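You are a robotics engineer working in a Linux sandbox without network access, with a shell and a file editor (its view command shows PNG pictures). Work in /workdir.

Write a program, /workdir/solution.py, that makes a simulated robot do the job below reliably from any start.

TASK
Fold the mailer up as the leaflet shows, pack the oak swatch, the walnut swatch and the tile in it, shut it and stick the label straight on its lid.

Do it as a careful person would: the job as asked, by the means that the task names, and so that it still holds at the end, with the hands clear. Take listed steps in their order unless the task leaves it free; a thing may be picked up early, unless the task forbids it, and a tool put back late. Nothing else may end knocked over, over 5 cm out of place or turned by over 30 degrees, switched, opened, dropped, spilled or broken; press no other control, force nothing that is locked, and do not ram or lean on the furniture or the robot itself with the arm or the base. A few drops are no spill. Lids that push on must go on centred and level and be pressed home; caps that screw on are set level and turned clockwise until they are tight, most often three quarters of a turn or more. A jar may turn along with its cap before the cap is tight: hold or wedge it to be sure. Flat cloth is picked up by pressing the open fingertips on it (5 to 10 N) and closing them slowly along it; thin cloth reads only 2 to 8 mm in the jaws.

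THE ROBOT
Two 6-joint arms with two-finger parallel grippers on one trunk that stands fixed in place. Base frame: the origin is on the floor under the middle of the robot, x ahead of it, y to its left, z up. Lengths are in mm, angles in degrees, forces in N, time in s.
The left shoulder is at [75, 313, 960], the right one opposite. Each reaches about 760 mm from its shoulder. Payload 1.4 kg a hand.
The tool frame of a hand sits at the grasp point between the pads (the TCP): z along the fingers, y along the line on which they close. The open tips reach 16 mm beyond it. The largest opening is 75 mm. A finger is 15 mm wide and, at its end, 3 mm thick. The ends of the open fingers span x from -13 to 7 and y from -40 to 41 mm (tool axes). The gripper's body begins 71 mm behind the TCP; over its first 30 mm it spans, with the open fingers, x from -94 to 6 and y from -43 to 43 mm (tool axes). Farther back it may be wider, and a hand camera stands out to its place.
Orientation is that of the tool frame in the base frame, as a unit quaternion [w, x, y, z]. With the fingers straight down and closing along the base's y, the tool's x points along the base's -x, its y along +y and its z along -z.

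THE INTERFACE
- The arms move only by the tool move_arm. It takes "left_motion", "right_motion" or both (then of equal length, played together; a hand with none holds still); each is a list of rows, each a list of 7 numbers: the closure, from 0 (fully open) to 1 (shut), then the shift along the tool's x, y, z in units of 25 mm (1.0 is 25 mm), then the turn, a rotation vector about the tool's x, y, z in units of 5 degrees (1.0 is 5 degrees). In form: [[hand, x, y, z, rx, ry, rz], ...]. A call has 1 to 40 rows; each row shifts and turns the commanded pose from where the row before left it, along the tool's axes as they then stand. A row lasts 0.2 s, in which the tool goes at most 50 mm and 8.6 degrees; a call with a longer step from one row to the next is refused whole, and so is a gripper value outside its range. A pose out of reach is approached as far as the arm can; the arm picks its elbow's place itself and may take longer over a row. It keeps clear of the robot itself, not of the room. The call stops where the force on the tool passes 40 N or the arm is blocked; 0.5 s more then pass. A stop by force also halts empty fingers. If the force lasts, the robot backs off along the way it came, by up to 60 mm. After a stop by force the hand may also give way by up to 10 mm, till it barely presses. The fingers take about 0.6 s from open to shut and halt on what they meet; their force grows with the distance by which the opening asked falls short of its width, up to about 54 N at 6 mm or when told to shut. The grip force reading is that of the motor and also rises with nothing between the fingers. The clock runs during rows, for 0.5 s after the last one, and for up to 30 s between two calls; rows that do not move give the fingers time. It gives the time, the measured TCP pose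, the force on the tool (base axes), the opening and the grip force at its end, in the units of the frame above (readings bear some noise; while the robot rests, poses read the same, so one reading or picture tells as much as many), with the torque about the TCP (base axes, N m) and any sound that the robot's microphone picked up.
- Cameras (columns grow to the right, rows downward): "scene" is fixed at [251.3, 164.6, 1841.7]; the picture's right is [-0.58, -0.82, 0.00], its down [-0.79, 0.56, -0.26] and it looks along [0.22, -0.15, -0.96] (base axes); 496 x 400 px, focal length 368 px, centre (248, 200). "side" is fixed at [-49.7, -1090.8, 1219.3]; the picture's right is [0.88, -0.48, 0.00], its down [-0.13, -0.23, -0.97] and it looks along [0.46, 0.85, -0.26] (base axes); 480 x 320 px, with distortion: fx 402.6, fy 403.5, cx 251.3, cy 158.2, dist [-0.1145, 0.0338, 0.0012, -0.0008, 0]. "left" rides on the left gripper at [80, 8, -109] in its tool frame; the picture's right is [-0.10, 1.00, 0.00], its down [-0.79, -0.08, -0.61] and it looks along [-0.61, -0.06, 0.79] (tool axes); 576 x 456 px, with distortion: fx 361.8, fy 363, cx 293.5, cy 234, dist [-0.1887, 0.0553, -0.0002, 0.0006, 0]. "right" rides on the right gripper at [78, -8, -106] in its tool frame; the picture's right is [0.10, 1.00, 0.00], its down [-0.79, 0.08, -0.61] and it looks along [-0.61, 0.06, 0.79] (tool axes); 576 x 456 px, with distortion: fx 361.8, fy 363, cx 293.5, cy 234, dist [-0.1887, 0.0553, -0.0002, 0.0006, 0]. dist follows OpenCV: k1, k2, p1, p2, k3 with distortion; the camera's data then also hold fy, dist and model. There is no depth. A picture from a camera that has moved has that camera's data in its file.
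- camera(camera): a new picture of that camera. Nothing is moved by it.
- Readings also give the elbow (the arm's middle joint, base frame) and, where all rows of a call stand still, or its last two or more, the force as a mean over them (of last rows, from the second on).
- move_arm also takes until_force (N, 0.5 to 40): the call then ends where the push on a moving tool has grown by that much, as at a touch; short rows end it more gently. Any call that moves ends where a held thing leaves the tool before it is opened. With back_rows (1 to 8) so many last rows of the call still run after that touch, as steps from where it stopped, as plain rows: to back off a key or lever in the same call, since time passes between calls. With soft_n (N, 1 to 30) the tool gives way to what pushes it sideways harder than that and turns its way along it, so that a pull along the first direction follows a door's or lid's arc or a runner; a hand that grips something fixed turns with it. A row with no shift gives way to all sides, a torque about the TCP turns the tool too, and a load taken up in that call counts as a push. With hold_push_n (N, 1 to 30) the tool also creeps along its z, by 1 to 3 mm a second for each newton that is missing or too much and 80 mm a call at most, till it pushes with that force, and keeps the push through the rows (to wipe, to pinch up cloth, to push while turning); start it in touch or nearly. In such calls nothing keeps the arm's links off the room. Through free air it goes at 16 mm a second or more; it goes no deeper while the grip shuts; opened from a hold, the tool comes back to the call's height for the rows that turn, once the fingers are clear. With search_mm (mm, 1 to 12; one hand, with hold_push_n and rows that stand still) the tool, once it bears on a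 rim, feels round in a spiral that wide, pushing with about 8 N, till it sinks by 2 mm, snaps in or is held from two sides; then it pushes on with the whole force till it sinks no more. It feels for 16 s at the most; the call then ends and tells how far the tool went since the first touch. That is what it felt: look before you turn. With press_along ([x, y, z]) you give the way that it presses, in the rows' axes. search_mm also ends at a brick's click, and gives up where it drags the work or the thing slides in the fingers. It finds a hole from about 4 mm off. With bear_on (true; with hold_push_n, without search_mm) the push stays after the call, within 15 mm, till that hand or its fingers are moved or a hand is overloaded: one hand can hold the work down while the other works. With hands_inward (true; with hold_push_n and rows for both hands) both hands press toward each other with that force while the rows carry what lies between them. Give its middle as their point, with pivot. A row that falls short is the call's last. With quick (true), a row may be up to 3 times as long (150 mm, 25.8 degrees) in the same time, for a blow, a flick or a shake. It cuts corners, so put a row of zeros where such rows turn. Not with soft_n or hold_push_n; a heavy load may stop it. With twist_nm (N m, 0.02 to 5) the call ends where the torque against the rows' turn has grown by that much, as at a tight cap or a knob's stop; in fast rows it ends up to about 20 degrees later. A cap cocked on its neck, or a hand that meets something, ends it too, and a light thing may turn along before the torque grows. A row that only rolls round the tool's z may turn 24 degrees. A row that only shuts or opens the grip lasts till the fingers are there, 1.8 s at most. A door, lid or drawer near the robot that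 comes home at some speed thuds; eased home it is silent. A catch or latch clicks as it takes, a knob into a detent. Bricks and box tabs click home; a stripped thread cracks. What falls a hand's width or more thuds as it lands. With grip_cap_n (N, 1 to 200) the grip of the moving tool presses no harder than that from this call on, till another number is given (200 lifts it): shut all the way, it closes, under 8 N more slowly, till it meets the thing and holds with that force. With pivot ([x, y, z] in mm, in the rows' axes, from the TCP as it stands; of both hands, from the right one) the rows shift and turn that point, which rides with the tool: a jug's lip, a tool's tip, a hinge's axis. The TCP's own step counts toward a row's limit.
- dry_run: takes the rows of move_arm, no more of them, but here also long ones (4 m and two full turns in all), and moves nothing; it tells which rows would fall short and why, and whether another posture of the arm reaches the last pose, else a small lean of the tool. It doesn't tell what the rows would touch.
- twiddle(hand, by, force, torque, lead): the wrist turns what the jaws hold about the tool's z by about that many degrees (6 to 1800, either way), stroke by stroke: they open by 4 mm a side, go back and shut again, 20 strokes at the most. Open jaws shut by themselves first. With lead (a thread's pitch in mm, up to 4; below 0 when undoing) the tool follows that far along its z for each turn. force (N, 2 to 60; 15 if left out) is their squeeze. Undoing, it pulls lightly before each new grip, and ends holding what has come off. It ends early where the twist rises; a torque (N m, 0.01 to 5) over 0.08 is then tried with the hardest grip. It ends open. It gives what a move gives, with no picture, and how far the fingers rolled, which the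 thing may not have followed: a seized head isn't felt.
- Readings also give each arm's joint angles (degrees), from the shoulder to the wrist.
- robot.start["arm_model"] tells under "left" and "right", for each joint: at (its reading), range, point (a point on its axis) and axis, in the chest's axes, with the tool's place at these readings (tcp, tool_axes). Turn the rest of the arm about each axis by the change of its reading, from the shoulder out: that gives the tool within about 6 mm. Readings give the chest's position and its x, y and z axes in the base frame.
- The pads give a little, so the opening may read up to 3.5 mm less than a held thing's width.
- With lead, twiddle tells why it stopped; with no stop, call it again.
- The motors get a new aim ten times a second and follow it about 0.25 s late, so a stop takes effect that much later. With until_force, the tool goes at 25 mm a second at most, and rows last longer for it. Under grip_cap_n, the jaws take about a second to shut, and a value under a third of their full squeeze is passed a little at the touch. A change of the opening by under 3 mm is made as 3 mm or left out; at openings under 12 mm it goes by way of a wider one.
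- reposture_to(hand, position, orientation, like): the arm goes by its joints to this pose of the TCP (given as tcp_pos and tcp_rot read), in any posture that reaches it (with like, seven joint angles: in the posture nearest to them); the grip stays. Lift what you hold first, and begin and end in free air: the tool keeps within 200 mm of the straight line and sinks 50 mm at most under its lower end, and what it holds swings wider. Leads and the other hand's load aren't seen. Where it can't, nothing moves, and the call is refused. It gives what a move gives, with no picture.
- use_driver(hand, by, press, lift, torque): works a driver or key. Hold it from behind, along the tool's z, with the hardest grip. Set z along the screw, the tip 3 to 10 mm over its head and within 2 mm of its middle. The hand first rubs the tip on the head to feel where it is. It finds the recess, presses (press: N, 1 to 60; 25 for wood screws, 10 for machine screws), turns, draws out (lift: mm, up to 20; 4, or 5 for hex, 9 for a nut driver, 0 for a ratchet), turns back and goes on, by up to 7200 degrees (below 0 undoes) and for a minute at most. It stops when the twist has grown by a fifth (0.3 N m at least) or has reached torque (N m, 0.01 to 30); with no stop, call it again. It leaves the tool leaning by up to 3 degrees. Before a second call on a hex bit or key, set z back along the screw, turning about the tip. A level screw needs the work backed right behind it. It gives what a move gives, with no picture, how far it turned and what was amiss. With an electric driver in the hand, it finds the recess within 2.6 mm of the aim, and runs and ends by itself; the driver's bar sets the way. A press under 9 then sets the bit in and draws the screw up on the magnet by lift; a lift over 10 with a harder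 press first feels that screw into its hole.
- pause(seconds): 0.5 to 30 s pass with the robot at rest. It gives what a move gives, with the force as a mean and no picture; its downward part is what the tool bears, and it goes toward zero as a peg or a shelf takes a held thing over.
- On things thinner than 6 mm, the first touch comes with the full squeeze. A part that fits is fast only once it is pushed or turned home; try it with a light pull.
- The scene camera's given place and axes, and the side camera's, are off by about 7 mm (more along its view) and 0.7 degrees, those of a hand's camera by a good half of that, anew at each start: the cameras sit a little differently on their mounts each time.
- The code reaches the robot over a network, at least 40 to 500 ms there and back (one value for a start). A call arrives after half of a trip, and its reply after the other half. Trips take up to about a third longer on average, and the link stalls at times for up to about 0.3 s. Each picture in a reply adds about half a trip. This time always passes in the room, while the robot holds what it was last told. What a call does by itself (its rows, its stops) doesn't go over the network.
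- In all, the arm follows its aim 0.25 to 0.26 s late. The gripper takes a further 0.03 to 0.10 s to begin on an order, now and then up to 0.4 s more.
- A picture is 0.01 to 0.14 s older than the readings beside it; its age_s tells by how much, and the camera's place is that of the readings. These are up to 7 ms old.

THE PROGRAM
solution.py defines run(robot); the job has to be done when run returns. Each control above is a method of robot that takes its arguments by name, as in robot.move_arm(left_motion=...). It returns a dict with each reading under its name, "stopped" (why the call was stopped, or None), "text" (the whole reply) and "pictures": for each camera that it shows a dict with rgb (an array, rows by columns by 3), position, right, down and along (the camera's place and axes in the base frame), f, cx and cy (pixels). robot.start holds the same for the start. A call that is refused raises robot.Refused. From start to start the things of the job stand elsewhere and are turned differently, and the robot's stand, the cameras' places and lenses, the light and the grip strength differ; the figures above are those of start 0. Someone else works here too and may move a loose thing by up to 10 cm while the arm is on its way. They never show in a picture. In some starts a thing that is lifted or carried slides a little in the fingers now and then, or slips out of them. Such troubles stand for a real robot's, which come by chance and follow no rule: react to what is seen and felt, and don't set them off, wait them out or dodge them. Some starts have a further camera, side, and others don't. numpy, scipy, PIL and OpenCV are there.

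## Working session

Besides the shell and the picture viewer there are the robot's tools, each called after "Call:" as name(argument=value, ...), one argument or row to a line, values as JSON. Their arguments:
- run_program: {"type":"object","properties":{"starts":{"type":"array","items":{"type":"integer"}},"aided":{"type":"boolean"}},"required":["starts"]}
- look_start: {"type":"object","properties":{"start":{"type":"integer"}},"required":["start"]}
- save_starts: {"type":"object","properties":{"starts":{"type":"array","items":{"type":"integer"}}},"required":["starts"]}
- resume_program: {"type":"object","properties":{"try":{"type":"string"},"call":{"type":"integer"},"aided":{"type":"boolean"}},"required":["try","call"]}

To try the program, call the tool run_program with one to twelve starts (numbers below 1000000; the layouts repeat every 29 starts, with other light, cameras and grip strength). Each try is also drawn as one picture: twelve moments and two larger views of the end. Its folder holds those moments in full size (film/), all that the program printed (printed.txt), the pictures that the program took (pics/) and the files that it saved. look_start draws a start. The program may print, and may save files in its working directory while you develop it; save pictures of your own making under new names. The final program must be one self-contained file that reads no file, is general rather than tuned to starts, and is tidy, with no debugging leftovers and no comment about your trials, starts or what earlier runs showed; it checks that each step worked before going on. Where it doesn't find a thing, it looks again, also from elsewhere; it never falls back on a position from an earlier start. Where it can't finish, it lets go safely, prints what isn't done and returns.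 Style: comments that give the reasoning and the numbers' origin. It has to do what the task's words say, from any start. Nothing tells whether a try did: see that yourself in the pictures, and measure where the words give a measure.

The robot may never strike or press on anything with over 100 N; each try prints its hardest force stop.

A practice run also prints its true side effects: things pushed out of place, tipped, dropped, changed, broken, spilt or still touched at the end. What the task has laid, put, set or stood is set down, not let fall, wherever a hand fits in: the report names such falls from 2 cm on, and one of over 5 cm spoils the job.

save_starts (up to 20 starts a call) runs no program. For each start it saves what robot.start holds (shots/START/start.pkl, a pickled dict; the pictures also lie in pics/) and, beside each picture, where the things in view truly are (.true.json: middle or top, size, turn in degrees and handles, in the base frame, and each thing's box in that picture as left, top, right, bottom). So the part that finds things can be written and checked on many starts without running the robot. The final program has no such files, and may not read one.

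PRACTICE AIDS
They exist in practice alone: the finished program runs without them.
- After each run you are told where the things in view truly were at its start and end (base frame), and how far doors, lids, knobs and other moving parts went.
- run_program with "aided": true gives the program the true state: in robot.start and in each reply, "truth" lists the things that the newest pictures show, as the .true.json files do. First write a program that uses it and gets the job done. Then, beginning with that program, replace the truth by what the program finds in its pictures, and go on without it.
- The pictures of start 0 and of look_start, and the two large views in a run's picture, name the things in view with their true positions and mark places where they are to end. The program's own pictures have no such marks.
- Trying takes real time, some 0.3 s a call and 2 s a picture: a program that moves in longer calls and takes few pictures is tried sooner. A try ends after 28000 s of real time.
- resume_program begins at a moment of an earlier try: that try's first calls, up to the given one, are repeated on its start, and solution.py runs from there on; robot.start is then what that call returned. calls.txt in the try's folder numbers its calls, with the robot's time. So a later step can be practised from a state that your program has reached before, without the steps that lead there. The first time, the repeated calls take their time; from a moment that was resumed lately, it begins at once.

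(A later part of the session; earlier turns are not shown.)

```bash
cd /workdir && cat src/c_model.py src/e_shape.py src/g_hands.py
```

```text
# ---------------------------------------------------------------- the mailer
# Its own axes, from the middle of its floor: u to the right as seen from the front wall, v toward
# the lid, w up. The die-cut outline was traced from close pictures of the flat blank.

CARD = 2.6                      # thickness
HALF_LENGTH, HALF_WIDTH, WALL = 93.3, 56.5, 63.2       # between the creases
EAR_HINGE, WING_HINGE, LID_HINGE, TUCK_HINGE = 90.0, 82.0, 119.7, 229.3
SIDE_EDGE, FRONT_EDGE, TUCK_EDGE = 225.0, -119.0, 286.0


def both_halves(right_half):
    return right_half + [(-u, v) for u, v in reversed(right_half)]


def panels():
    """name: (parent, a point of its crease, the flat direction away from that crease, outline)"""
    found = {
        "floor": (None, (0, 0), (0, 1), both_halves([(93.3, -56.5), (93.3, 56.5)])),
        "front": ("floor", (0, -56.5), (0, -1),
                  both_halves([(0.1, -109), (5, -110.3), (8.7, -114), (10, -119), (90, -119), (90, -56.5)])),
        "back": ("floor", (0, 56.5), (0, 1), both_halves([(90, 56.5), (90, 119.7)])),
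        "lid": ("back", (0, LID_HINGE), (0, 1), both_halves([(82, LID_HINGE), (82, TUCK_HINGE)])),
        "tuck": ("lid", (0, TUCK_HINGE), (0, 1),
                 both_halves([(77, TUCK_HINGE), (77, 265), (74, 275), (66, 283), (55, 286)])),
    }
    ear = [(90, 59.5), (142, 59.5), (142, 102), (118, 116), (90, 117.5)]
    for side, s in (("right", 1), ("left", -1)):
        for name, parent, crease, outline in (
                ("front ear", "front", 90, [(u, -v) for u, v in ear]),
                ("back ear", "back", 90, ear),
                ("outer", "floor", 93.3, [(93.3, -57), (156.4, -57), (156.4, 57), (93.3, 57)]),
                ("top", side + " outer", 156.4, [(156.4, -55), (163.1, -55), (163.1, 55), (156.4, 55)]),
                ("inner", side + " top", 163.1,
                 [(163.1, -53.5), (225, -50.5), (225, -39), (227, -39), (227, -19), (225, -19), (225, 19),
                  (227, 19), (227, 39), (225, 39), (225, 50.5), (163.1, 53.5)]),
                ("wing", "lid", 82, [(82, 122), (98, 128), (112, 138), (124, 152), (136, 170), (137, 204),
                                     (82, 223)])):
            found[side + " " + name] = (parent, (s * crease, 0), (s, 0), [(s * u, v) for u, v in outline])
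    return found


PANELS = panels()
NAMES = list(PANELS)
CREASES = NAMES[1:]


def panel_map():
    """Which panel each square millimetre of the flat blank belongs to (-1: none)."""
    grid = np.full((440, 480), -1, np.int16)
    for i, name in enumerate(NAMES):
        corners = np.round((np.array(PANELS[name][3]) + (240, 130)) * 16).astype(np.int32)
        cv2.fillPoly(grid, [corners], i, shift=4)
    return grid


def outline_points(spacing=5):
    """Points along each panel's rim: their panel, flat place and outward direction."""
    owner, places, normals = [], [], []
    for i, name in enumerate(NAMES):
        corners = np.array(PANELS[name][3], float)
        sense = np.sign(cv2.contourArea(corners.astype(np.float32), oriented=True))
        for a, b in zip(corners, np.roll(corners, -1, 0)):
            count = int(round(norm(b - a) / spacing))
            for k in range(count):
                along = unit(b - a)
                owner.append(i)
                places.append([*(a + (b - a) * (k + .5) / count), 0])
                normals.append([sense * along[1], -sense * along[0], 0])
    return np.array(owner), np.array(places), np.array(normals)


PANEL_MAP = panel_map()
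RIM_OWNER, RIM_PLACE, RIM_NORMAL = outline_points()


class Mailer:
    """Where the mailer lies and how far each crease is folded (0 flat, 90 as in the finished box)."""

    def __init__(self, origin, yaw, angles=None):
        self.origin, self.yaw = np.array(origin, float), float(yaw)     # origin lies on the table top
        self.angles = dict.fromkeys(CREASES, 0.0) | dict(angles or {})
        self.axes = turn(Z * yaw)

    def folded(self, angles):
        return Mailer(self.origin, self.yaw, self.angles | angles)

    def shifted(self, dx, dy, dyaw):
        return Mailer(self.origin + (dx, dy, 0), self.yaw + dyaw, self.angles)

    def toward(self, other, t):
        return Mailer(self.origin + (other.origin - self.origin) * t, self.yaw + (other.yaw - self.yaw) * t,
                      self.angles)

    def point(self, u, v, w=0.0):
        return self.origin + self.axes @ (u, v, w)

    def own(self, p):
        return (p - self.origin) @ self.axes

    def pose(self, place, heading, tilt=0, lean=0, opening=0.0, push=(0, 0, 0)):
        """A pose in the mailer's axes; heading 0 points from the front wall to the lid, 90 to the left."""
        return Pose(self.point(*place), tool(self.yaw + 90 + heading, tilt, lean), opening, self.axes @ push)

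    def frames(self):
        """For each panel, the turn and shift that take its flat middle plane to the room."""
        frames = {"floor": (self.axes, self.origin + Z * CARD / 2)}
        for name in CREASES:
            parent, crease, away, _ = PANELS[name]
            fold, crease = turn(vec(away[1], -away[0], 0) * self.angles[name]), vec(*crease, 0)
            R, t = frames[parent]
            frames[name] = R @ fold, t + R @ (crease - fold @ crease)
        return np.array([frames[n][0] for n in NAMES]), np.array([frames[n][1] for n in NAMES])

    def on(self, name, u, v, w=0.0):
        """Where a point of the flat blank has got to with its panel; w is toward the inside face."""
        R, t = self.frames()
        i = NAMES.index(name)
        return R[i] @ (u, v, w) + t[i]

    def hit(self, eye, rays):
        """The first panel that each ray meets (-1: none) and how far along the ray."""
        first, nearest = np.full(len(rays), -1), np.full(len(rays), np.inf)
        for i, (R, t) in enumerate(zip(*self.frames())):
            start, way = (eye - t) @ R, rays @ R
            far = -start[2] / np.where(np.abs(way[:, 2]) < 1e-9, 1e-9, way[:, 2])
            cell = np.clip(start[:2] + far[:, None] * way[:, :2] + (240.5, 130.5), 0, (479, 439)).astype(int)
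            met = (PANEL_MAP[cell[:, 1], cell[:, 0]] == i) & (far > 0) & (far < nearest)
            first[met], nearest[met] = i, far[met]
        return first, nearest


class Crease:
    """Places and hand poses about one crease. Angles count from the panel's flat position.

    facing (1 or -1) says whether the hand faces along the crease's u or v, or against it."""

    def __init__(self, mailer, name, facing=1):
        parent, point, away, _ = PANELS[name]
        R, t = (each[NAMES.index(parent)] for each in mailer.frames())
        self.origin, self.out, self.up = R @ (*point, 0) + t, R @ (*away, 0), R[:, 2]
        self.along = R @ (abs(away[1]), abs(away[0]), 0)
        self.ahead, self.axis = facing * self.along, np.cross(self.out, self.up)

    def radial(self, angle):
        return cos(angle) * self.out + sin(angle) * self.up

    def flat(self, along, out, up=0.0):
        return self.origin + along * self.along + out * self.out + up * self.up

    def polar(self, along, radius, angle, inward=0.0):
        return self.flat(along, 0) + radius * self.radial(angle) + inward * self.radial(angle + 90)

    def own(self, p):
        """Along the crease, distance from it and angle about it."""
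        along, out, up = (p - self.origin) @ np.array([self.along, self.out, self.up]).T
        return vec(along, np.hypot(out, up), bearing((out, up)))

    def pose(self, p, angle, tilt, opening=0.0, finger=0, push=(0, 0, 0)):
        """Fingers parallel to the panel at that angle, pointing at the crease and tilted ahead.

        At p is the leading corner of the inner fingertip (finger 1), of the outer one (-1) or between them."""
        z = cos(tilt) * -self.radial(angle) + sin(tilt) * self.ahead
        x = cos(tilt) * -self.ahead - sin(tilt) * self.radial(angle)
        to_finger = finger * opening / 2 * self.radial(angle + 90)
        return Pose(p - to_finger - TIP_HALF * np.sign(tilt) * x, np.array([x, np.cross(z, x), z]).T, opening,
                    push, np.cross(to_finger, push))


def flap_depth(name):
    """From a panel's crease to its far edge, without the inner walls' tabs."""
    _, point, away, outline = PANELS[name]
    return float(((np.array(outline) - point) @ away).max()) - 2 * ("inner" in name)

# ---------------------------------------------------------------- room for the hands

# A finger's sections from its tip up, measured in side views: tool z, its back in x, its thickness.
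FINGER = ((16, -8, 3), (3, -18, 6), (-10, -28, 9), (-19, -37, 13), (-28, -47, 19), (-37, -66, 26),
          (-45, -94, 33), (-58, -94, 33))
# The hand as balls (x, y, z, radius) in tool axes: the shut fingers; the body, wrist and camera.
FINGER_BALLS = np.array([(x, side * (y + 1e-6), z, 0) for z, back, thick in FINGER for side in (-1, 1)
                         for x in np.linspace(back, 7, 2 + int((7 - back) / 12))
                         for y in np.linspace(0, thick, 2 + int(thick / 12))])
BODY_BALLS = np.array([(x, y, -72, 12) for x in np.linspace(-84, -4, 6) for y in np.linspace(-42, 42, 6)]
                      + [(-CRANK, 0, z, 31) for z in range(-95, -200, -20)] + [(-80, y, -92, 14) for y in (-16, 16)]
                      + [(x, 0, -120, 5) for x in range(-10, 80, 10)] + [(90, y, -117, 19) for y in (-8, 8)], float)
SAMPLE = vec(70, 45, 16)
ELBOW_BENT = 28     # a straighter arm reads small torques as large forces, and is stopped


def finger_points(opening):
    """Points on both fingers, from the middle between their tips, in tool axes."""
    return FINGER_BALLS[:, :3] - TIP + np.outer(np.sign(FINGER_BALLS[:, 1]), Y) * max(opening, 0) / 2


def arm_balls(arm, q, opening):
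    """Fingers, hand, wrist and forearm as balls in the room."""
    read, _, points, axes = arm.chain(q)
    p, R = arm.truly(q)
    points = points + p - read
    motor = [[*(points[4] + arm.side * axes[4] * d), 38] for d in (0, 20, 40, 58)]
    links = [[*(points[3] + (other - points[3]) * t), 40]
             for other, steps in ((points[4], (.5,)), (points[2], (0, .15, .3, .45, .6, .8, 1))) for t in steps]
    return np.vstack([np.c_[p + (finger_points(opening) + TIP) @ R.T, FINGER_BALLS[:, 3]],
                      np.c_[p + BODY_BALLS[:, :3] @ R.T, BODY_BALLS[:, 3]], motor, links])


def ball_gap(a, b):
    """The least distance between two sets of balls."""
    square = (a[:, :3] ** 2).sum(1)[:, None] + (b[:, :3] ** 2).sum(1) - 2 * a[:, :3] @ b[:, :3].T
    return float((np.sqrt(np.maximum(square, 0)) - a[:, 3:] - b[:, 3]).min())


class Box:
    def __init__(self, centre, size, axes=np.eye(3)):
        self.centre, self.half, self.axes = np.array(centre, float), np.array(size, float) / 2, axes

    @property
    def yaw(self):
        return bearing(self.axes[:, 0])

    def distance(self, points):
        """From the box's surface; below zero inside."""
        beyond = np.abs((points - self.centre) @ self.axes) - self.half
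        return np.linalg.norm(np.maximum(beyond, 0), axis=-1) + np.minimum(beyond.max(-1), 0)

    def gap(self, balls):
        return float((self.distance(balls[:, :3]) - balls[:, 3]).min())


# The beam that the arms stand on, 20 mm larger all round: the robot keeps clear of it by its own readings.
BEAM = Box((30, 0, 803), (280, 920, 104))


class Sheet:
    """One of the mailer's panels where it stands."""

    BEYOND = [cv2.distanceTransform((PANEL_MAP != i).astype(np.uint8), cv2.DIST_L2, 5) for i in range(len(NAMES))]

    def __init__(self, index, axes, shift):
        self.beyond, self.axes, self.shift = self.BEYOND[index], axes, shift

    def gap(self, balls):
        u, v, w = ((balls[:, :3] - self.shift) @ self.axes + (240.5, 130.5, 0)).T
        column, row = np.clip(u, 0, 479), np.clip(v, 0, 439)
        aside = self.beyond[row.astype(int), column.astype(int)] + np.hypot(u - column, v - row)
        return float((np.hypot(aside, w) - CARD / 2 - balls[:, 3]).min())


def sheets(mailer):
    return {name: Sheet(i, R, t) for i, (name, R, t) in enumerate(zip(NAMES, *mailer.frames()))}


class Room:
    """What the hands have to keep clear of, and ways round it."""

    def __init__(self, body):
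        self.body = body
        self.table = None       # a Box
        self.things = {}        # name: Box of the feeder, the leaflet and the samples
        self.mailer = None

    @property
    def top(self):
        return self.table.centre[2] + self.table.half[2]

    @property
    def edge(self):
        return self.table.centre[0] - self.table.half[0]

    def obstacles(self, mailer=None):
        mailer = mailer or self.mailer
        return {"table": self.table} | self.things | (sheets(mailer) if mailer else {})

    def other_balls(self, arm, pose=None):
        """The other arm as it stands, or as it would at the pose."""
        other = self.body.other(arm)
        q = other.solve(pose, spare=-3) if pose else other.q
        return arm_balls(other, q, (pose or other).opening)

    @staticmethod
    def clearance(arm, q, opening, boxes, other, touching=()):
        """The arm's least distance from anything; its fingers may touch what touching names."""
        balls = arm_balls(arm, q, opening)
        gaps = [BEAM.gap(balls[:-6]) + 15, ball_gap(balls, other) - 5]
        gaps += [box.gap(balls[len(FINGER_BALLS) * (name in touching):]) for name, box in boxes.items()]
        return min(gaps)

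    def margin(self, arm, poses, touching=(), beside=None, boxes=None):
        """The least clearance over the poses; a degree of a joint's leeway counts as 4 mm."""
        boxes, other, least = boxes or self.obstacles(), self.other_balls(arm, beside), np.inf
        for pose in poses:
            q = arm.solve(pose, spare=0)
            if q is None:
                return -np.inf
            aim = q + arm.yielding(q, pose)
            least = min(least, 4 * arm.leeway(q), 4 * arm.leeway(aim), min(q[2], aim[2]) - ELBOW_BENT,
                        self.clearance(arm, q, pose.opening, boxes, other, touching))
            if pose.push.any():
                least = min(least, self.clearance(arm, aim, pose.opening, {}, other))
        return least

    def way_clearance(self, arm, poses, boxes, other, enough):
        """The least clearance on a swing through the poses, leaving out its very ends."""
        q, way = arm.q, []
        for pose in poses:
            aim = arm.solve(pose)
            if aim is None:
                return -np.inf
            way += [(a, pose.opening) for a in self.body.between(arm, q, aim, step=22, angle=10)]
            q = aim
        least = np.inf
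        for q, opening in way[:-1]:
            least = min(least, self.clearance(arm, q, max(opening, arm.opening), boxes, other))
            if least < enough:
                break
        return least

    def travel(self, arm, pose, without=()):
        """Swing through free air to the pose, by the first way that is well clear or else the clearest."""
        boxes = {name: box for name, box in self.obstacles().items() if name not in without}
        other, here = self.other_balls(arm), arm.at().but(opening=arm.goal.opening)

        def raised(end, height):
            """Above that end of the way; drawn in toward the shoulder where it would be out of reach."""
            inward = unit((arm.shoulder - end.p) * (1, 1, 0))
            for drawn in (0, 20, 40, 70):
                over = end.but(Z * max(height - end.p[2], 0) + inward * drawn)
                if arm.solve(over) is not None:
                    break
            return over

        ways = [[pose]]
        for height in self.top + vec(70, 120, 170, 230):
            ways += [[raised(here, height), raised(pose, height), pose]]
        rest = arm.home().but(opening=pose.opening)
        for height in self.top + vec(120, 200):
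            ways += [[raised(here, height), rest, raised(pose, height), pose]]
        best, chosen = 3, None
        for way in ways:
            clearance = self.way_clearance(arm, way, boxes, other, best)
            if clearance > best + 2 * bool(chosen):
                best, chosen = clearance, way
            if best >= 22:
                break
        if not chosen:
            raise Trouble("no free way for the %s hand" % arm.name)
        if not self.body.swing(arm, *chosen, rest=1):
            raise Trouble("the %s hand met something on its way" % arm.name)


def bearing_on(point, R, way, opening=0.0, force=0.0):
    """The pose in which the fingertips' foremost corner along that way is at the point and pushes."""
    corners = finger_points(opening)[FINGER_BALLS[:, 2] == TIP[2]] @ R.T
    ahead = corners @ way
    corner = corners[ahead > ahead.max() - .3].mean(0)
    return Pose(point - corner, R, opening, force * way, np.cross(corner, force * way))

# ---------------------------------------------------------------- what the hands do

PRESS = 18          # N on the card: enough for friction to hold it, and well short of the 40 N stop
FRICTION = .55      # of card on the table
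KEPT = .595         # the share of a bend that a crease keeps ...
CREEP = 7           # ... once it has been held for so many seconds


def crease_moment(name, angle):
    """N mm that hold a crease at that angle: all of the first 12 degrees is spring, and 40 % of the rest."""
    length = np.ptp(np.array(PANELS[name][3]) @ np.abs(PANELS[name][2][::-1]))
    return np.sign(angle) * length * .02 * min(abs(angle), 7 + .4 * abs(angle))


def reaching(arm, p, least=0):
    """The tilt that a hand facing away from its shoulder needs to get down at p."""
    return float(np.clip((arm.outward(p)[1] - 420) / 4.4, least, 38))


class Hands:
    """The strokes that the job is made of."""

    def __init__(self, robot):
        self.robot = robot
        self.body = Body(robot)
        self.left, self.right = self.body.arms
        self.room = Room(self.body)

    @property
    def mailer(self):
        return self.room.mailer

    def move(self, arm, *poses, **options):
        if not self.body.move(arm, *poses, **options):
            raise Trouble("the %s hand was stopped: %s" % (arm.name, self.body.reply["stopped"]))

    def stroke(self, arm, *poses, **options):
        """Move, and carry on after the stop that comes when card slides out from between the open fingers."""
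        holder = self.body.other(arm)
        held = holder.goal
        for _ in range(3):
            if self.body.move(arm, *poses, **options):
                return
            if "left the tool" not in (self.body.reply["stopped"] or ""):
                break
            self.body.move(holder, held)
            poses = poses[np.argmin([norm(pose.p - arm.at().p) for pose in poses]):]
        raise Trouble("the %s hand was stopped: %s" % (arm.name, self.body.reply["stopped"]))

    def dwell(self, seconds=CREEP):
        self.body.read(self.robot.pause(seconds=seconds))

    def go_home(self, *arms):
        for arm in arms:
            if norm(arm.at().p - arm.home().p) > 30:
                self.room.travel(arm, arm.home())

    def approach(self, arm, pose, way=Z * 35, within=1.2):
        """Travel to a place that far off the pose, then go straight in and settle."""
        self.room.travel(arm, pose.but(way))
        self.move(arm, pose, step=15, rest=1)
        self.body.settle(arm, within=within)

    def press(self, poses, force=PRESS):
        """Set fingertips down and press. The push is aimed for only once they are down."""
        for arm, pose in poses.items():
            self.room.travel(arm, pose.but(Z * 35))
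        self.body.move_both({arm: [pose.but(Z * 6)] for arm, pose in poses.items()}, step=15, rest=1)
        self.body.settle(*poses, within=2.5, rounds=2)
        self.body.move_both({arm: [pose.but(push=-Z * 3), pose.but(push=-Z * force)]
                             for arm, pose in poses.items()}, step=4, rest=1)

    def lift_off(self, *arms, height=40):
        """Ease the push, then rise from where the fingertips are."""
        here = {arm: Pose(arm.at().p, arm.goal.R, arm.goal.opening) for arm in arms}
        for arm in arms:
            arm.trim = np.zeros(6)
        self.body.move_both({arm: [pose, pose.but(Z * 12), pose.but(Z * height)] for arm, pose in here.items()},
                            step=15)

    def start_flap(self, arm, name, along=0, tilt=20, facing=1):
        """Raise a flat flap's edge far enough to get a fingertip under it.

        One fingertip stands on the card behind the crease and the other pad squeezes the flap's edge.
        Rocking about the first bends the crease by 34 degrees, of which 13 stay."""
        crease = Crease(self.mailer, name, facing)
        pivot = crease.flat(along, flap_depth(name) + 4.5 - FULL_OPENING, CARD / 2)

        def span(angle, width, opening, force, share=1.0):
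            pose = crease.pose(pivot, angle, tilt, width, 1, -Z * force)
            return pose.but(opening=opening, push=pose.push, moment=share * pose.moment)

        self.approach(arm, span(88, 75, 75, 0).but(Z * 6))
        self.move(arm, span(88, 75, 75, 3, .5), span(88, 75, 75, 20, .7), step=4, rest=1)
        free = span(128, 68, 75, 0)
        self.body.move(arm, span(88, 73, 50, 20, .7), span(88, 71, 50, 21, .7), span(88, 70, 50, 22, .7),
                       span(105, 69, 50, 22), span(128, 68, 50, 22), span(128.5, 68, 50, 20), span(128, 68, 75, 18),
                       free, grip_cap_n=14)
        self.move(arm, free.but(Z * 30), grip_cap_n=200)
```

```bash
cd /workdir && cat src/k_shut.py src/x_dev.py e28.py e29.py mk.sh lg2.sh
```

```text
# ---------------------------------------------------------------- shutting


class Shutter(Packer):
    """The leaflet's steps 6 and 7."""

    def raise_lid(self):
        """The left hand holds the box; a right finger behind the wing draws the lid up, and past upright."""
        mailer, arm = self.mailer, self.right
        hinge = Crease(mailer, "lid", -1)

        def behind(lid, clear=0.0):
            return hinge.pose(hinge.polar(WING_HINGE + 18, 78, lid, -CARD / 2 - clear), max(lid, 0), 40, 60, -1)

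        lid = mailer.angles["lid"]
        self.grip_wall(self.left)
        self.move(self.left, self.left.goal.but(push=-Z * 6))
        start = behind(lid).but(-hinge.up * (12 - 25 * sin(min(lid, 0))))
        self.approach(arm, start, -start.R[:, 2] * 45, within=2)
        self.stroke(arm, *[behind(angle) for angle in np.linspace(lid + 10, 20, 7)], step=8, rest=1)
        self.dwell()
        self.stroke(arm, behind(0, 12), behind(0, 12).back(50), step=12)
        self.let_go(self.left)

    def hold_lid(self, arm):
        """Pinch lid and tuck flap as one from above, hold them upright and press the box down by them."""
        hinge = Crease(self.mailer, "lid", arm.side)

        def holding(lid, opening=0.0):
            return hinge.pose(hinge.polar(-38 * arm.side, 93, lid), max(lid, 0), 35, opening)

        lid = self.mailer.angles["lid"]
        start = holding(lid, 60)
        self.approach(arm, start, Z * 85, within=2)
        self.move(arm, holding(lid, 10), holding(0), step=6, rest=2)
        self.move(arm, holding(0).but(push=-Z * 10), rest=1)
        self.body.settle(arm, only=(X, Y))

    def fold_wing(self, arm, to):
        """With the lid held upright, shut fingers push the wing round its crease."""
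        mailer, s, name = self.mailer.folded({"lid": 0}), -arm.side, arm.name + " wing"
        crease, holder = Crease(mailer, name), self.body.other(arm)

        def finger(angle, effort=0.0, clear=0.0):
            R = tool(mailer.yaw + 90 + s * np.interp(angle, (60, 150), (90, 22)), 56)
            return bearing_on(crease.polar(LID_HINGE + 66, 42, angle, -CARD / 2 - clear), R, crease.radial(angle + 90), 0,
                              effort * crease_moment(name, angle) / 42)

        self.hold_lid(holder)
        first = mailer.angles[name]
        start = finger(first, 0, 22)
        self.approach(arm, start, -start.R[:, 2] * 30, within=2)
        self.move(arm, *[finger(angle, .6) for angle in np.linspace(first + 5, to - 4, 12)], step=8, rest=1)
        self.move(arm, finger(to, .6), rest=1)
        self.body.settle(arm, only=[crease.radial(to + 90)], within=.8)
        self.dwell()
        arm.trim = np.zeros(6)
        self.move(arm, *[finger(angle) for angle in np.linspace(to - 10, 85, 5)], finger(85, 0, 25), step=10)
        self.let_go(holder, 40, Z * 85)

    def fold_tuck(self, to):
        """Pinch the tuck flap at its free edge and turn it over, while the lid leans back to make way."""
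        mailer, arm = self.mailer, self.left

        def holding(angle, lid, opening=0.0, effort=0.0):
            crease = Crease(mailer.folded({"lid": lid}), "tuck")
            pose = crease.pose(crease.polar(-32, 26, angle), angle, 10, opening)
            moment = effort * crease_moment("tuck", angle)
            push = (effort * crease_moment("lid", lid) - moment) / (TUCK_HINGE - LID_HINGE) * crease.up
            return pose.but(push=push - 2 * effort * crease.out,
                            moment=moment * crease.axis + np.cross(crease.flat(-32, 0) - pose.p, push))

        self.hold_rim()
        first, lid = mailer.angles["tuck"], mailer.angles["lid"]
        start = holding(first, lid, 44)
        start = Pose(start.p, holding(max(first, 18 - lid), lid).R, 44)
        self.approach(arm, start, -start.R[:, 2] * 45, within=2)
        self.move(arm, start.but(opening=0), rest=2)
        begin = max(first, 18 - lid)
        self.move(arm, *[holding(begin + (to - begin) * t, lid + (86 - to - lid) * t, 0, 1) for t in np.linspace(.1, 1, 12)],
                  step=8, rest=1)
        self.body.settle(arm, within=2, rounds=2)
        self.dwell()
        self.move(arm, *[holding(angle, 86 - angle) for angle in np.linspace(to - 10, 80, 6)], step=10, rest=1)
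        self.let_go(arm, 24, -arm.goal.R[:, 2] * 50)
        self.lift_off(self.right)

    def hold_rim(self):
        """The right hand holds the box down by the top of its side wall, leaning well away from the lid."""
        mailer = self.mailer
        self.press({self.right: bearing_on(mailer.point(91, -25, 66), tool(mailer.yaw + 160, 62), -Z)}, 10)

    def shut_lid(self):
        """The rear finger pushes the lid down; the front finger holds the tuck flap in till it is behind the wall."""
        mailer, arm, depth = self.mailer, self.left, 33
        hinge = Crease(mailer, "lid")

        def pushing(lid, lean=0, opening=FULL_OPENING, force=1.2, radius=TUCK_HINGE - LID_HINGE - depth):
            return hinge.pose(hinge.polar(-15, radius, lid, -CARD / 2), lean, 22, opening, -1,
                              force * hinge.radial(lid + 90))

        def tucking(lid, tuck):
            """Both fingertips at the same depth down either side of the crease."""
            half = 90 - tuck / 2
            return pushing(lid, lid - half, 2 * depth * sin(half) + CARD * cos(half))

        lid = mailer.angles["lid"]
        self.hold_rim()
        self.approach(arm, pushing(lid, force=0, radius=92).but(-hinge.up * 10), Z * 45, within=2)
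        self.stroke(arm, *[pushing(angle, radius=92 - angle * .3) for angle in np.linspace(10, 48, 5)], step=8, rest=1)
        self.body.settle(arm, within=1.5, rounds=2)
        self.look()
        self.stroke(arm, tucking(48, 85), step=5, rest=3, grip_cap_n=20)
        self.look()
        self.stroke(arm, *[tucking(47, tuck) for tuck in (95, 105, 115, 125, 135)], step=4, rest=2)
        self.body.settle(arm, within=1.5, rounds=2)
        self.look()
        self.stroke(arm, *[tucking(lid, 135) for lid in (54, 61, 68)], step=4, rest=1)
        self.body.settle(arm, within=1.5, rounds=3)
        self.look()
        self.stroke(arm, pushing(70, 30, 38, 2.5), pushing(72, 15, 50, 3), pushing(74, 5, 62, 3), step=3, rest=1)
        self.look()
        self.stroke(arm, pushing(82, 0, 70, 3), pushing(90, 0, 75, 3), step=6, rest=1, grip_cap_n=200)
        self.look()
        self.move(arm, pushing(90, force=10), rest=2)
        self.look()
        self.dwell()
        self.lift_off(arm, height=70)
        self.lift_off(self.right)

# ---------------------------------------------------------------- dev only
import os, pickle, re, time, sys
np.set_printoptions(precision=1, suppress=True, linewidth=200)
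START = int((re.findall(r'start(\d+)', os.getcwd()) or [0])[0])
SHORT={'front':'F','back':'B','right front ear':'RFe','left front ear':'LFe','right back ear':'RBe','left back ear':'LBe','right outer':'Ro','left outer':'Lo','right top':'Rt','left top':'Lt','right inner':'Ri','left inner':'Li','lid':'lid','tuck':'tuck','right wing':'Rw','left wing':'Lw'}
def mine(n):
    n=n[7:].replace('wall top','top').replace(' wall','').replace(' flap','').replace('lid wing','wing'); return n
def log(*a):
    with open('log.txt','a') as f: f.write(' '.join(str(x) for x in a)+'\n')
class Dev:
    """wraps the robot: counts calls, keeps the newest truth"""
    def __init__(s,robot):
        s.r=robot; s.start=robot.start; s.Refused=robot.Refused; s.n=0; s.things={}; s.ang={}; s.fresh=set(); s.take(robot.start); s.shots=[]; s.t=0
    def take(s,r):
        t=r.get('truth',[]); s.fresh=set()
        for x in (t.get('things',[]) if isinstance(t,dict) else t):
            s.things[x['name']]=x
            if x['name'].startswith('mailer ') and 'now' in x: s.ang[mine(x['name'])]=x['now']; s.fresh.add(mine(x['name']))
        s.t=r.get('t',getattr(s,'t',0))
    def __getattr__(s,name):
        def call(**k):
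            r=getattr(s.r,name)(**k); s.n+=1; s.take(r)
            for key,v in r.items():
                if 'reach' in key or 'sound' in key or 'heard' in key: log('!! #%d'%s.n,key,str(v)[:160])
            for line in str(r.get('text','')).splitlines():
                if re.search(r'click|thud|crack|heard|sound|microph',line): log('!! #%d'%s.n,line[:140])
            if r.get('stopped'): log('!! #%d stopped'%s.n,r['stopped'])
            return r
        return call
    def load(s,body):
        c=pickle.load(open('/workdir/cache/cal_%d.pkl'%START,'rb')); s.c=c
        for a in body.arms: a.error=c['err'][a.name].copy(); body.anchor(a)
    def tomine(s,p):
        (o,y),(o2,y2)=s.c['true'],s.c['mine']; return o2+turn(Z*(y2-y))@(np.array(p,float)-o)
    def mailer(s):
        m=s.things['mailer']; return Mailer(s.tomine([*m['centre'][:2],740]),m['yaw']+s.c['mine'][1]-s.c['true'][1],s.ang)
    def state(s):
        m=s.things.get('mailer')
        return ' '.join('%s%s%g'%(SHORT[n],'=' if n in s.fresh else '~',round(s.ang[n])) for n in SHORT if abs(s.ang.get(n,0))>=1)+(' | %g %g %g y%g t%g'%(*m['centre'],m['yaw'],m['tilt']) if m else '')
    def show(s,body,arm,M,tag=''):
        P=arm.at(); log('#%d'%s.n,tag,arm.name[0],M.own(P.p),'e',(P.p-arm.goal.p)@M.axes,'F',np.round(np.array(body.reply[arm.name+'_ft_force'])@M.axes),s.state())
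    def snap(s,body,cam,tag=''):
        r=s.camera(camera=cam); s.shots.append(dict(cam=cam,pic=r['pictures'][cam],reply={k:v for k,v in body.reply.items() if k not in('pictures','text','truth')},ang=dict(s.ang),fresh=set(s.fresh),things=dict(s.things),tag=tag))
        pickle.dump(s.shots,open('shots.pkl','wb'))
    def save(s,body,name,extra=None):
        os.makedirs('st',exist_ok=True)
        pickle.dump(dict(arms=[a.__dict__|dict(goal=a.goal.__dict__) for a in body.arms],ang=s.ang,things=s.things,n=s.n,extra=extra,c=getattr(s,'c',None)),open('state_%s.pkl'%name if name else 'st/%d.pkl'%s.n,'wb'))
        if name: log('== saved',name,'at call',s.n,'t',s.t)
    def restore(s,body,path):
        d=pickle.load(open(path,'rb')); s.ang=d['ang']|s.ang; s.things=d['things']|s.things; s.n=d['n']; s.c=d['c']
        for a,x in zip(body.arms,d['arms']): a.__dict__.update(x); a.goal=Pose(**x['goal'])
        return d['extra']
EDGE={0:353,14:303,22:295,24:195}
class Aided:
    """truth in place of vision"""
    def setup(s,path=None):
        d=s.robot
        if path: s.room.__dict__.update({k:v for k,v in d.restore(s.body,'/workdir/runs/'+path).items()}); s.room.table=Box(*s.room.table); s.room.things={k:Box(*v) for k,v in s.room.things.items()}; s.room.mailer=Mailer(*s.room.mailer)
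        else:
            d.load(s.body); e=EDGE[START%29]; o=d.tomine((e+350,-15,720)); s.room.table=Box(o,(700,1300,40))
            s.room.things['leaflet']=Box(d.tomine((e+450+150,0,900)),(300,520,320))
            s.look_label(); s.look(False)
        play=Body.play
        def logged(b,tracks,rest=0,**o):
            r=play(b,tracks,rest,**o)
            if MOCK:
                for a in tracks:
                    q=a.solve(a.goal,-9); a.q=q+a.flex(q,a.goal); a.read_pose=a.chain(a.q)[:2]; a.keep=a.q
                for a in b.arms:
                    if hasattr(a,'keep'): a.q=a.keep
                for a,t in tracks.items():
                    o2=b.other(a); ob=arm_balls(o2,o2.joints(*o2.aim),o2.opening)
                    w=min((min(BEAM.gap(B[:-6])+15,ball_gap(B,ob)),i) for i,(q,op) in enumerate(t) for B in [arm_balls(a,q,op)])
                    if w[0]<12: log('!! commanded gap %.0f in row %d of %d'%(*w,len(t)),a.name)
                    w=min(a.leeway(q) for q,op in t)
                    if w<3: log('!! leeway %.1f'%w,a.name)
                    B=arm_balls(a,a.q,a.opening); w=ball_gap(B,arm_balls(o2,o2.q,o2.opening))
                    if w<12: log('!! hands gap %.0f'%w)
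            if not MOCK: s.save(None)
            f=sys._getframe(1); names=[]
            while f and len(names)<9: names.append(f.f_code.co_name); f=f.f_back
            if 'travel' in names or 'settle' in names: return r
            s.note(tracks,[n for n in names if n not in('move','move_both','swing','logged','stroke')][0]); return r
        Body.play=logged
        settle=Body.settle
        def settled(b,*arms,**o):
            r=settle(b,*arms,**o); s.note(arms,'settled'); return r
        Body.settle=settled
    def note(s,arms,tag):
        M=s.mailer; d=s.robot
        log('#%d'%d.n,tag,*['%s %s e%s F%s o%.0f'%(a.name[0],np.round(M.own(a.at().p)),np.round((a.at().p-a.goal.p)@M.axes),np.round(np.array(s.body.reply[a.name+'_ft_force'])@M.axes),a.opening) for a in arms],d.state())
    def look_label(s):
        d=s.robot; x=d.things['label']; R=turn(Z*x['yaw'])
        s.room.things['feeder']=Box(d.tomine(vec(*x['centre'][:2],778)+R@(0,36,0)),(120,142,76),R)
    def look(s,snap=True,expect=None):
        d=s.robot
        if MOCK and snap:
            if expect: s.room.mailer=expect
            return
        if snap: d.snap(s.body,'scene')
        s.room.mailer=d.mailer()
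        for k in SAMPLES: x=d.things[k]; s.room.things[k]=Box(d.tomine(x['centre']),SAMPLE,turn(Z*x['yaw']))
        log('look',d.state())
    def save(s,name):
        r=s.room; B=lambda b:(b.centre,2*b.half,b.axes)
        s.robot.save(s.body,name,dict(table=B(r.table),things={k:B(v) for k,v in r.things.items()},mailer=(r.mailer.origin,r.mailer.yaw,r.mailer.angles)))
MOCK='mock' in os.getcwd()
class J(Aided,Shutter): pass
def run(robot):
    j=J(Dev(robot)); j.setup('050_start0/state_raised.pkl'); L,R=j.body.arms; room=j.room
    look=j.look
    def look2(*a,**k):
        look(*a,**k)
        for n in SAMPLES: room.things.pop(n,0)
    j.look=look2
    for arm in (L,R):
        j.fold_wing(arm,157); room.mailer=j.mailer.folded({arm.name+' wing':90,'lid':0}); j.go_home(arm,j.body.other(arm)); j.look(); j.save('wing_'+arm.name)
        assert j.mailer.angles[arm.name+' wing']>75
    j.fold_tuck(140); room.mailer=j.mailer.folded({'tuck':80,'lid':3}); j.go_home(L,R); j.look(); j.save('tuck')
    assert j.mailer.angles['tuck']>60
    j.look=lambda:None if MOCK else j.robot.snap(j.body,'scene')
    j.shut_lid(); room.mailer=j.mailer.folded({'lid':90}); j.go_home(L,R); look2(); j.dwell(); look2(); j.save('shut')
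class J(Aided,Shutter): pass
def run(robot):
    j=J(Dev(robot)); j.setup('051_start0/state_tuck.pkl'); L,R=j.body.arms; room=j.room
    look=j.look
    j.look=lambda:None
    j.shut_lid(); room.mailer=j.mailer.folded({'lid':90}); j.go_home(L,R); look(); j.dwell(); look(); j.save('shut')
#!/bin/bash
cd /workdir; cat src/[a-w]_*.py src/x_dev.py "$@" > solution.py; python3 -c "import ast;ast.parse(open('solution.py').read())"
#!/bin/bash
# like lg.sh but prints only the angles that changed
n=$(ls /workdir/runs | tail -1 | cut -c1-3)
for d in /workdir/runs/${n}_*; do echo "== $(basename $d)"; python3 - "$d" "${1:-.}" "${2:-400}" <<'PY'
import re,sys
last={};lm=None;out=[]
for l in open(sys.argv[1]+'/log.txt'):
    l=re.sub(r'-0([] ])',r'0\1',re.sub(r'\.( |\])',r'\1',re.sub(r' +',' ',re.sub(r'\[ +','[',l.rstrip()))))
    if not re.search(sys.argv[2],l) and not l.startswith(('!!','==')): continue
    if ' | ' in l or l.endswith('|'):
        h,m=l.rsplit('|',1); A=dict(re.findall(r' (\w+)[=~](-?\d+)',h)); h=re.sub(r' \w+[=~]-?\d+','',h)
        ch=['%s=%s'%(k,A.get(k,'0')) for k in dict.fromkeys(list(A)+list(last)) if abs(int(A.get(k,0))-int(last.get(k,0)))>=2 or l.startswith('look') and abs(int(A.get(k,0)))>1]
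        for c in ch: k,v=c.split('='); last[k]=v
        l=h.strip()+' '+' '.join(ch)+(' |'+m if m!=lm else ''); lm=m
    out.append(l[:220])
print('\n'.join(out[-int(sys.argv[3]):]))
PY
grep -A60 Traceback $d/printed.txt | tail -1; done; date +%H:%M
```

```bash
cd /workdir && cat src/h_move.py src/j_pack.py
```

```text
# ---------------------------------------------------------------- making room

SAMPLES = ("oak swatch", "walnut swatch", "tile")
STROKE = vec(100, 100, 32)          # the most that one stroke shifts and turns the blank
GRIP_SPOTS = np.array([(u, v, CARD) for u in range(-210, 211, 30) for v in range(-90, 271, 30)
                       if PANEL_MAP[v + 116:v + 145, u + 226:u + 255].min() >= 0])


def strokes_between(a, b):
    return max(norm((b.origin - a.origin)[:2]) / STROKE[0], abs(b.yaw - a.yaw) / STROKE[2])


def stations(route, per_stroke=4):
    """Places of the mailer along a route."""
    places = []
    for a, b in zip(route, route[1:]):
        count = int(np.ceil(per_stroke * strokes_between(a, b))) + 1
        places += [a.toward(b, (i + 1) / count) for i in range(count)]
    return places


def footprint(places):
    return np.vstack([place.origin + RIM_PLACE[::3] @ place.axes.T + Z * 8 for place in places])


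class Mover(Hands):
    """Sets samples aside and slides the flat blank to where both hands can work on it."""

    def route(self, goal):
        """The shortest way for the blank that keeps it on the table and off the feeder and the leaflet."""
        room, start = self.room, self.mailer
        fixed = [box for name, box in room.things.items() if name not in SAMPLES]

        def clearance(places):
            rim = footprint(places)
            # The blank's weight centres 45 mm behind the middle of its floor.
            return min([box.distance(rim).min() for box in fixed]
                       + [place.point(0, 45)[0] - room.edge - 20 for place in places])

        short = wrap(goal.yaw - start.yaw)
        routes = []
        for swivel in (short, short - 360 * np.sign(short))[:1 + (abs(short) > 130)]:
            end = Mailer(goal.origin, start.yaw + swivel)
            routes += [[start, end]]
            routes += [[start, Mailer((x, y, goal.origin[2]), start.yaw + share * swivel), end]
                       for x in np.linspace(max(room.edge + 50, 340), min(room.edge + 200, 520), 5)
                       for y in range(-70, 180, 40) for share in (0, .25, .5, .75, 1)]
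        routes.sort(key=lambda route: sum(map(strokes_between, route, route[1:])) + .2 * len(route))
        enough, best = min(25, clearance([start]) - 1, clearance([goal]) - 1), (-np.inf, None)
        for route in routes:
            best = max(best, (clearance(stations(route)), route), key=lambda each: each[0])
            if best[0] >= enough:
                break
        return best[1]

    def pressing(self, arm, spot, places):
        """Poses of shut fingers that ride on a spot of the blank through those places."""
        points = [place.point(*spot) for place in places]
        R = tool(arm.outward(np.mean(points, 0))[0] * .7, max(reaching(arm, p) for p in points))
        return [bearing_on(p, R, -Z) for p in points]

    def grip_spots(self, places):
        """Where both hands can press on the blank all through a stroke, well apart; None if nowhere."""
        paths = np.array([place.origin + GRIP_SPOTS @ place.axes.T for place in places])
        usable = (paths[..., 0] > max(self.room.edge + 25, 300)).all(0)
        far = [np.linalg.norm((paths - arm.shoulder)[..., :2], axis=-1).max(0) for arm in self.body.arms]
        fit = [np.where(usable & (r < 590), -.4 * np.maximum(r - 450, 0)
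                        - np.maximum(360 - paths[..., 0].min(0), 0), -np.inf) for r in far]
        apart = (paths[:, :, None, 1] - paths[:, None, :, 1]).min(0)
        score = np.where(apart > 140, fit[0][:, None] + fit[1] - np.abs(apart - 250) / 2, -np.inf)
        for flat in np.argsort(-score, axis=None)[:25]:
            i, j = np.unravel_index(flat, score.shape)
            if not np.isfinite(score[i, j]):
                break
            poses = {arm: self.pressing(arm, GRIP_SPOTS[k], places) for arm, k in zip(self.body.arms, (i, j))}
            boxes = self.room.things | {"table": self.room.table}
            if all(self.room.margin(arm, [pose, pose.but(Z * 40), self.dragging(pose, poses[arm])], ("table",),
                                    other, boxes) > 12
                   for arm in poses for pose, other in zip(poses[arm], poses[self.body.other(arm)])):
                return poses
        return None

    @staticmethod
    def dragging(pose, path):
        way = path[-1].p - path[0].p
        return pose.but(push=(PRESS - 3) * (FRICTION * way / max(norm(way), 8) - Z))

    def slide_once(self, goal):
        """One stroke along the route: pressing fingertips grip the card a little better than the table does."""
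        start, after = self.route(goal)[:2]
        whole = 1 / max(strokes_between(start, after), 1)
        for share in (whole, whole * .6, whole * .3):
            poses = self.grip_spots([start.toward(after, share * t) for t in (0, .5, 1)])
            if poses:
                break
        else:
            raise Trouble("the hands find no hold on the blank")
        self.press({arm: path[0] for arm, path in poses.items()}, PRESS - 3)
        self.body.move_both({arm: [self.dragging(pose, path) for pose in path] for arm, path in poses.items()},
                            step=12, rest=1)
        self.body.settle(*poses, within=5, rounds=2, only=(X, Y), most=15)
        self.lift_off(*poses)

    def sample_grasp(self, name, tidy=False):
        """The best grasp across the sample's width, or None. One that is not tidy may be askew or off centre."""
        box, arm, found = self.room.things[name], self.left, []
        out, _ = arm.outward(box.centre)
        along = out + wrap(box.yaw - out, 180)
        for heading in (along, along - 180 * np.sign(along - out)):
            for skew in (0,) if tidy else (0, 12, 24, 34):
                for tilt in (25, 31, 37) if tidy else (25, 31, 37, 43, 15, 5):
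                    for back in (0,) if tidy else (0, 12, 22):
                        cost = skew + back + abs(tilt - 25) / 2 + abs(heading - out) / 10
                        place = box.centre - back * turn(Z * heading)[:, 0] - Z * (SAMPLE[2] / 2 - 3.5)
                        R = tool(heading - skew * np.sign(heading - out), tilt)
                        found.append((cost, Pose(place + Z * TIP_HALF * sin(tilt), R, 72 if skew else 66)))
        for _, pose in sorted(found, key=lambda each: each[0]):
            if self.room.margin(arm, [pose, pose.but(Z * 28)], (name, "table") + tuple(NAMES)) > 4:
                return pose
        return None

    def take_sample(self, name, pose):
        arm = self.left
        self.approach(arm, pose, Z * 28, within=1.5)
        self.move(arm, pose.but(opening=25), rest=4, grip_cap_n=10)
        self.move(arm, pose.but(opening=0), rest=1, grip_cap_n=200)
        if not SAMPLE[1] - 6 < arm.opening < 66:
            self.move(arm, pose.but(), pose.but(Z * 28), step=15)
            return False
        return True

    def set_down(self, pose, opening, push=3):
        """Lower what the left hand holds until the ground bears it, and let go."""
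        arm = self.left
        self.move(arm, pose.but(Z * 22, 0), step=15, rest=1)
        self.body.settle(arm)
        self.move(arm, pose.but(Z * 4, 0), pose.but(opening=0, push=-Z * push), step=6, rest=1)
        if (arm.at().p - pose.p)[2] > 6:
            # Caught on a neighbour's edge: sideways it slips off that, and shoves the neighbour aside.
            self.move(arm, *[pose.but(pose.R[:, 1] * aside, 0, -Z * 3) for aside in (12, -12, 0)], step=4, rest=1)
        self.move(arm, arm.goal.but(), arm.goal.but(opening=opening), rest=2)

    def parking_place(self, name, busy):
        """The nearest free spot at which the left hand can take the sample up again with ease."""
        room, arm, box = self.room, self.left, self.room.things[name]
        others = [room.things[other].centre for other in SAMPLES if other != name and other in room.things]
        spots = np.array([(x, y, box.centre[2]) for x in np.arange(max(room.edge + 60, 350), 620, 15)
                          for y in np.arange(250, room.table.centre[1] + room.table.half[1] - 60, 15)])
        spots = spots[np.linalg.norm((spots - arm.shoulder)[:, :2], axis=1) < 570]
        free = np.linalg.norm(spots[:, None] - busy, axis=2).min(1) > 62
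        for other in others:
            free &= np.linalg.norm(spots - other, axis=1) > 90
        return sorted(spots[free], key=lambda spot: norm(spot - box.centre))

    def park(self, name, busy):
        """Carry a sample aside, low over the table, and leave it pointing away from the shoulder."""
        room, arm, box = self.room, self.left, self.room.things[name]
        grasp = self.sample_grasp(name)
        if grasp is None:
            raise Trouble("the %s is out of reach" % name)
        heading = bearing(grasp.R[:, 1]) - 90
        boxes = {key: each for key, each in room.obstacles().items() if key != name}
        for spot in self.parking_place(name, busy)[:60]:
            swivel = wrap(arm.outward(spot)[0] - heading)
            way = [grasp.swung(box.centre, Z * swivel * t).but((spot - box.centre) * t + Z * 28, 0)
                   for t in np.linspace(0, 1, 5)]
            end = way[-1].but(-Z * 28, 60)
            if room.margin(arm, way + [end], ("table",), boxes=boxes) > 6:
                break
        else:
            raise Trouble("there is no room to set the %s aside" % name)
        if self.take_sample(name, grasp):
            self.body.move(arm, *way, step=20)
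            self.set_down(end, 60)
            self.move(arm, end.but(Z * 28), step=15)
            room.things[name] = Box(spot, SAMPLE, turn(Z * (heading + swivel)))

# ---------------------------------------------------------------- packing

# The samples lie side by side, clear of the wings and the tuck flap. The hand is too broad to set one
# down beside a wall, so the two light ones are set down nearer the middle and nudged outward.
PACKED_V = 5.0
PACKED_U = {"oak swatch": -51.0, "walnut swatch": 51.0, "tile": 0.0}
SET_DOWN_U = 18.0


class Packer(Folder):
    def pack(self, name):
        arm, box, mailer = self.left, self.room.things[name], self.mailer
        grasp = self.sample_grasp(name, tidy=True)
        if not self.take_sample(name, grasp):
            return False
        held = arm.at()
        del self.room.things[name]
        side = np.sign(PACKED_U[name])
        swivel = wrap(mailer.yaw + 180 - bearing(grasp.R[:, 1]))
        spot = mailer.point(side * SET_DOWN_U, PACKED_V, CARD + SAMPLE[2] / 2)
        down = grasp.swung(box.centre, Z * swivel).but(spot - box.centre + Z * (held.p - grasp.p)[2], 0)
        self.move(arm, grasp.but(Z * 40, 0))
        self.approach(arm, down.but(Z * 85), Z * 15, within=2)
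        # Between its neighbours there is room for the very tips only: they stay 4 mm higher.
        self.set_down(down.but(Z * 4 * (not side)), 49, 3 * abs(side))
        self.move(arm, down.but(Z * 26, 49), step=12)
        if side:
            self.nudge(side, abs(PACKED_U[name]))
        self.move(arm, arm.goal.but(Z * 85), step=20)
        return True

    def nudge(self, side, to):
        """Push a sample outward with the back of the shut fingers, which is broad enough to keep it square."""
        def pusher(u, w):
            return self.mailer.pose((side * (u - SAMPLE[1] / 2 - 5), 0, w), -side * 4, 22)

        self.move(self.left, pusher(SET_DOWN_U + 10, 30), pusher(SET_DOWN_U - 7, 30), pusher(SET_DOWN_U - 7, 9), step=12,
                  rest=1)
        self.body.settle(self.left, within=1.5)
        self.move(self.left, pusher(to - 3, 9), step=5, rest=1)
        self.move(self.left, pusher(to, 9), rest=1)
        self.body.settle(self.left, within=1)
        self.move(self.left, pusher(to - 15, 12), step=8)
```

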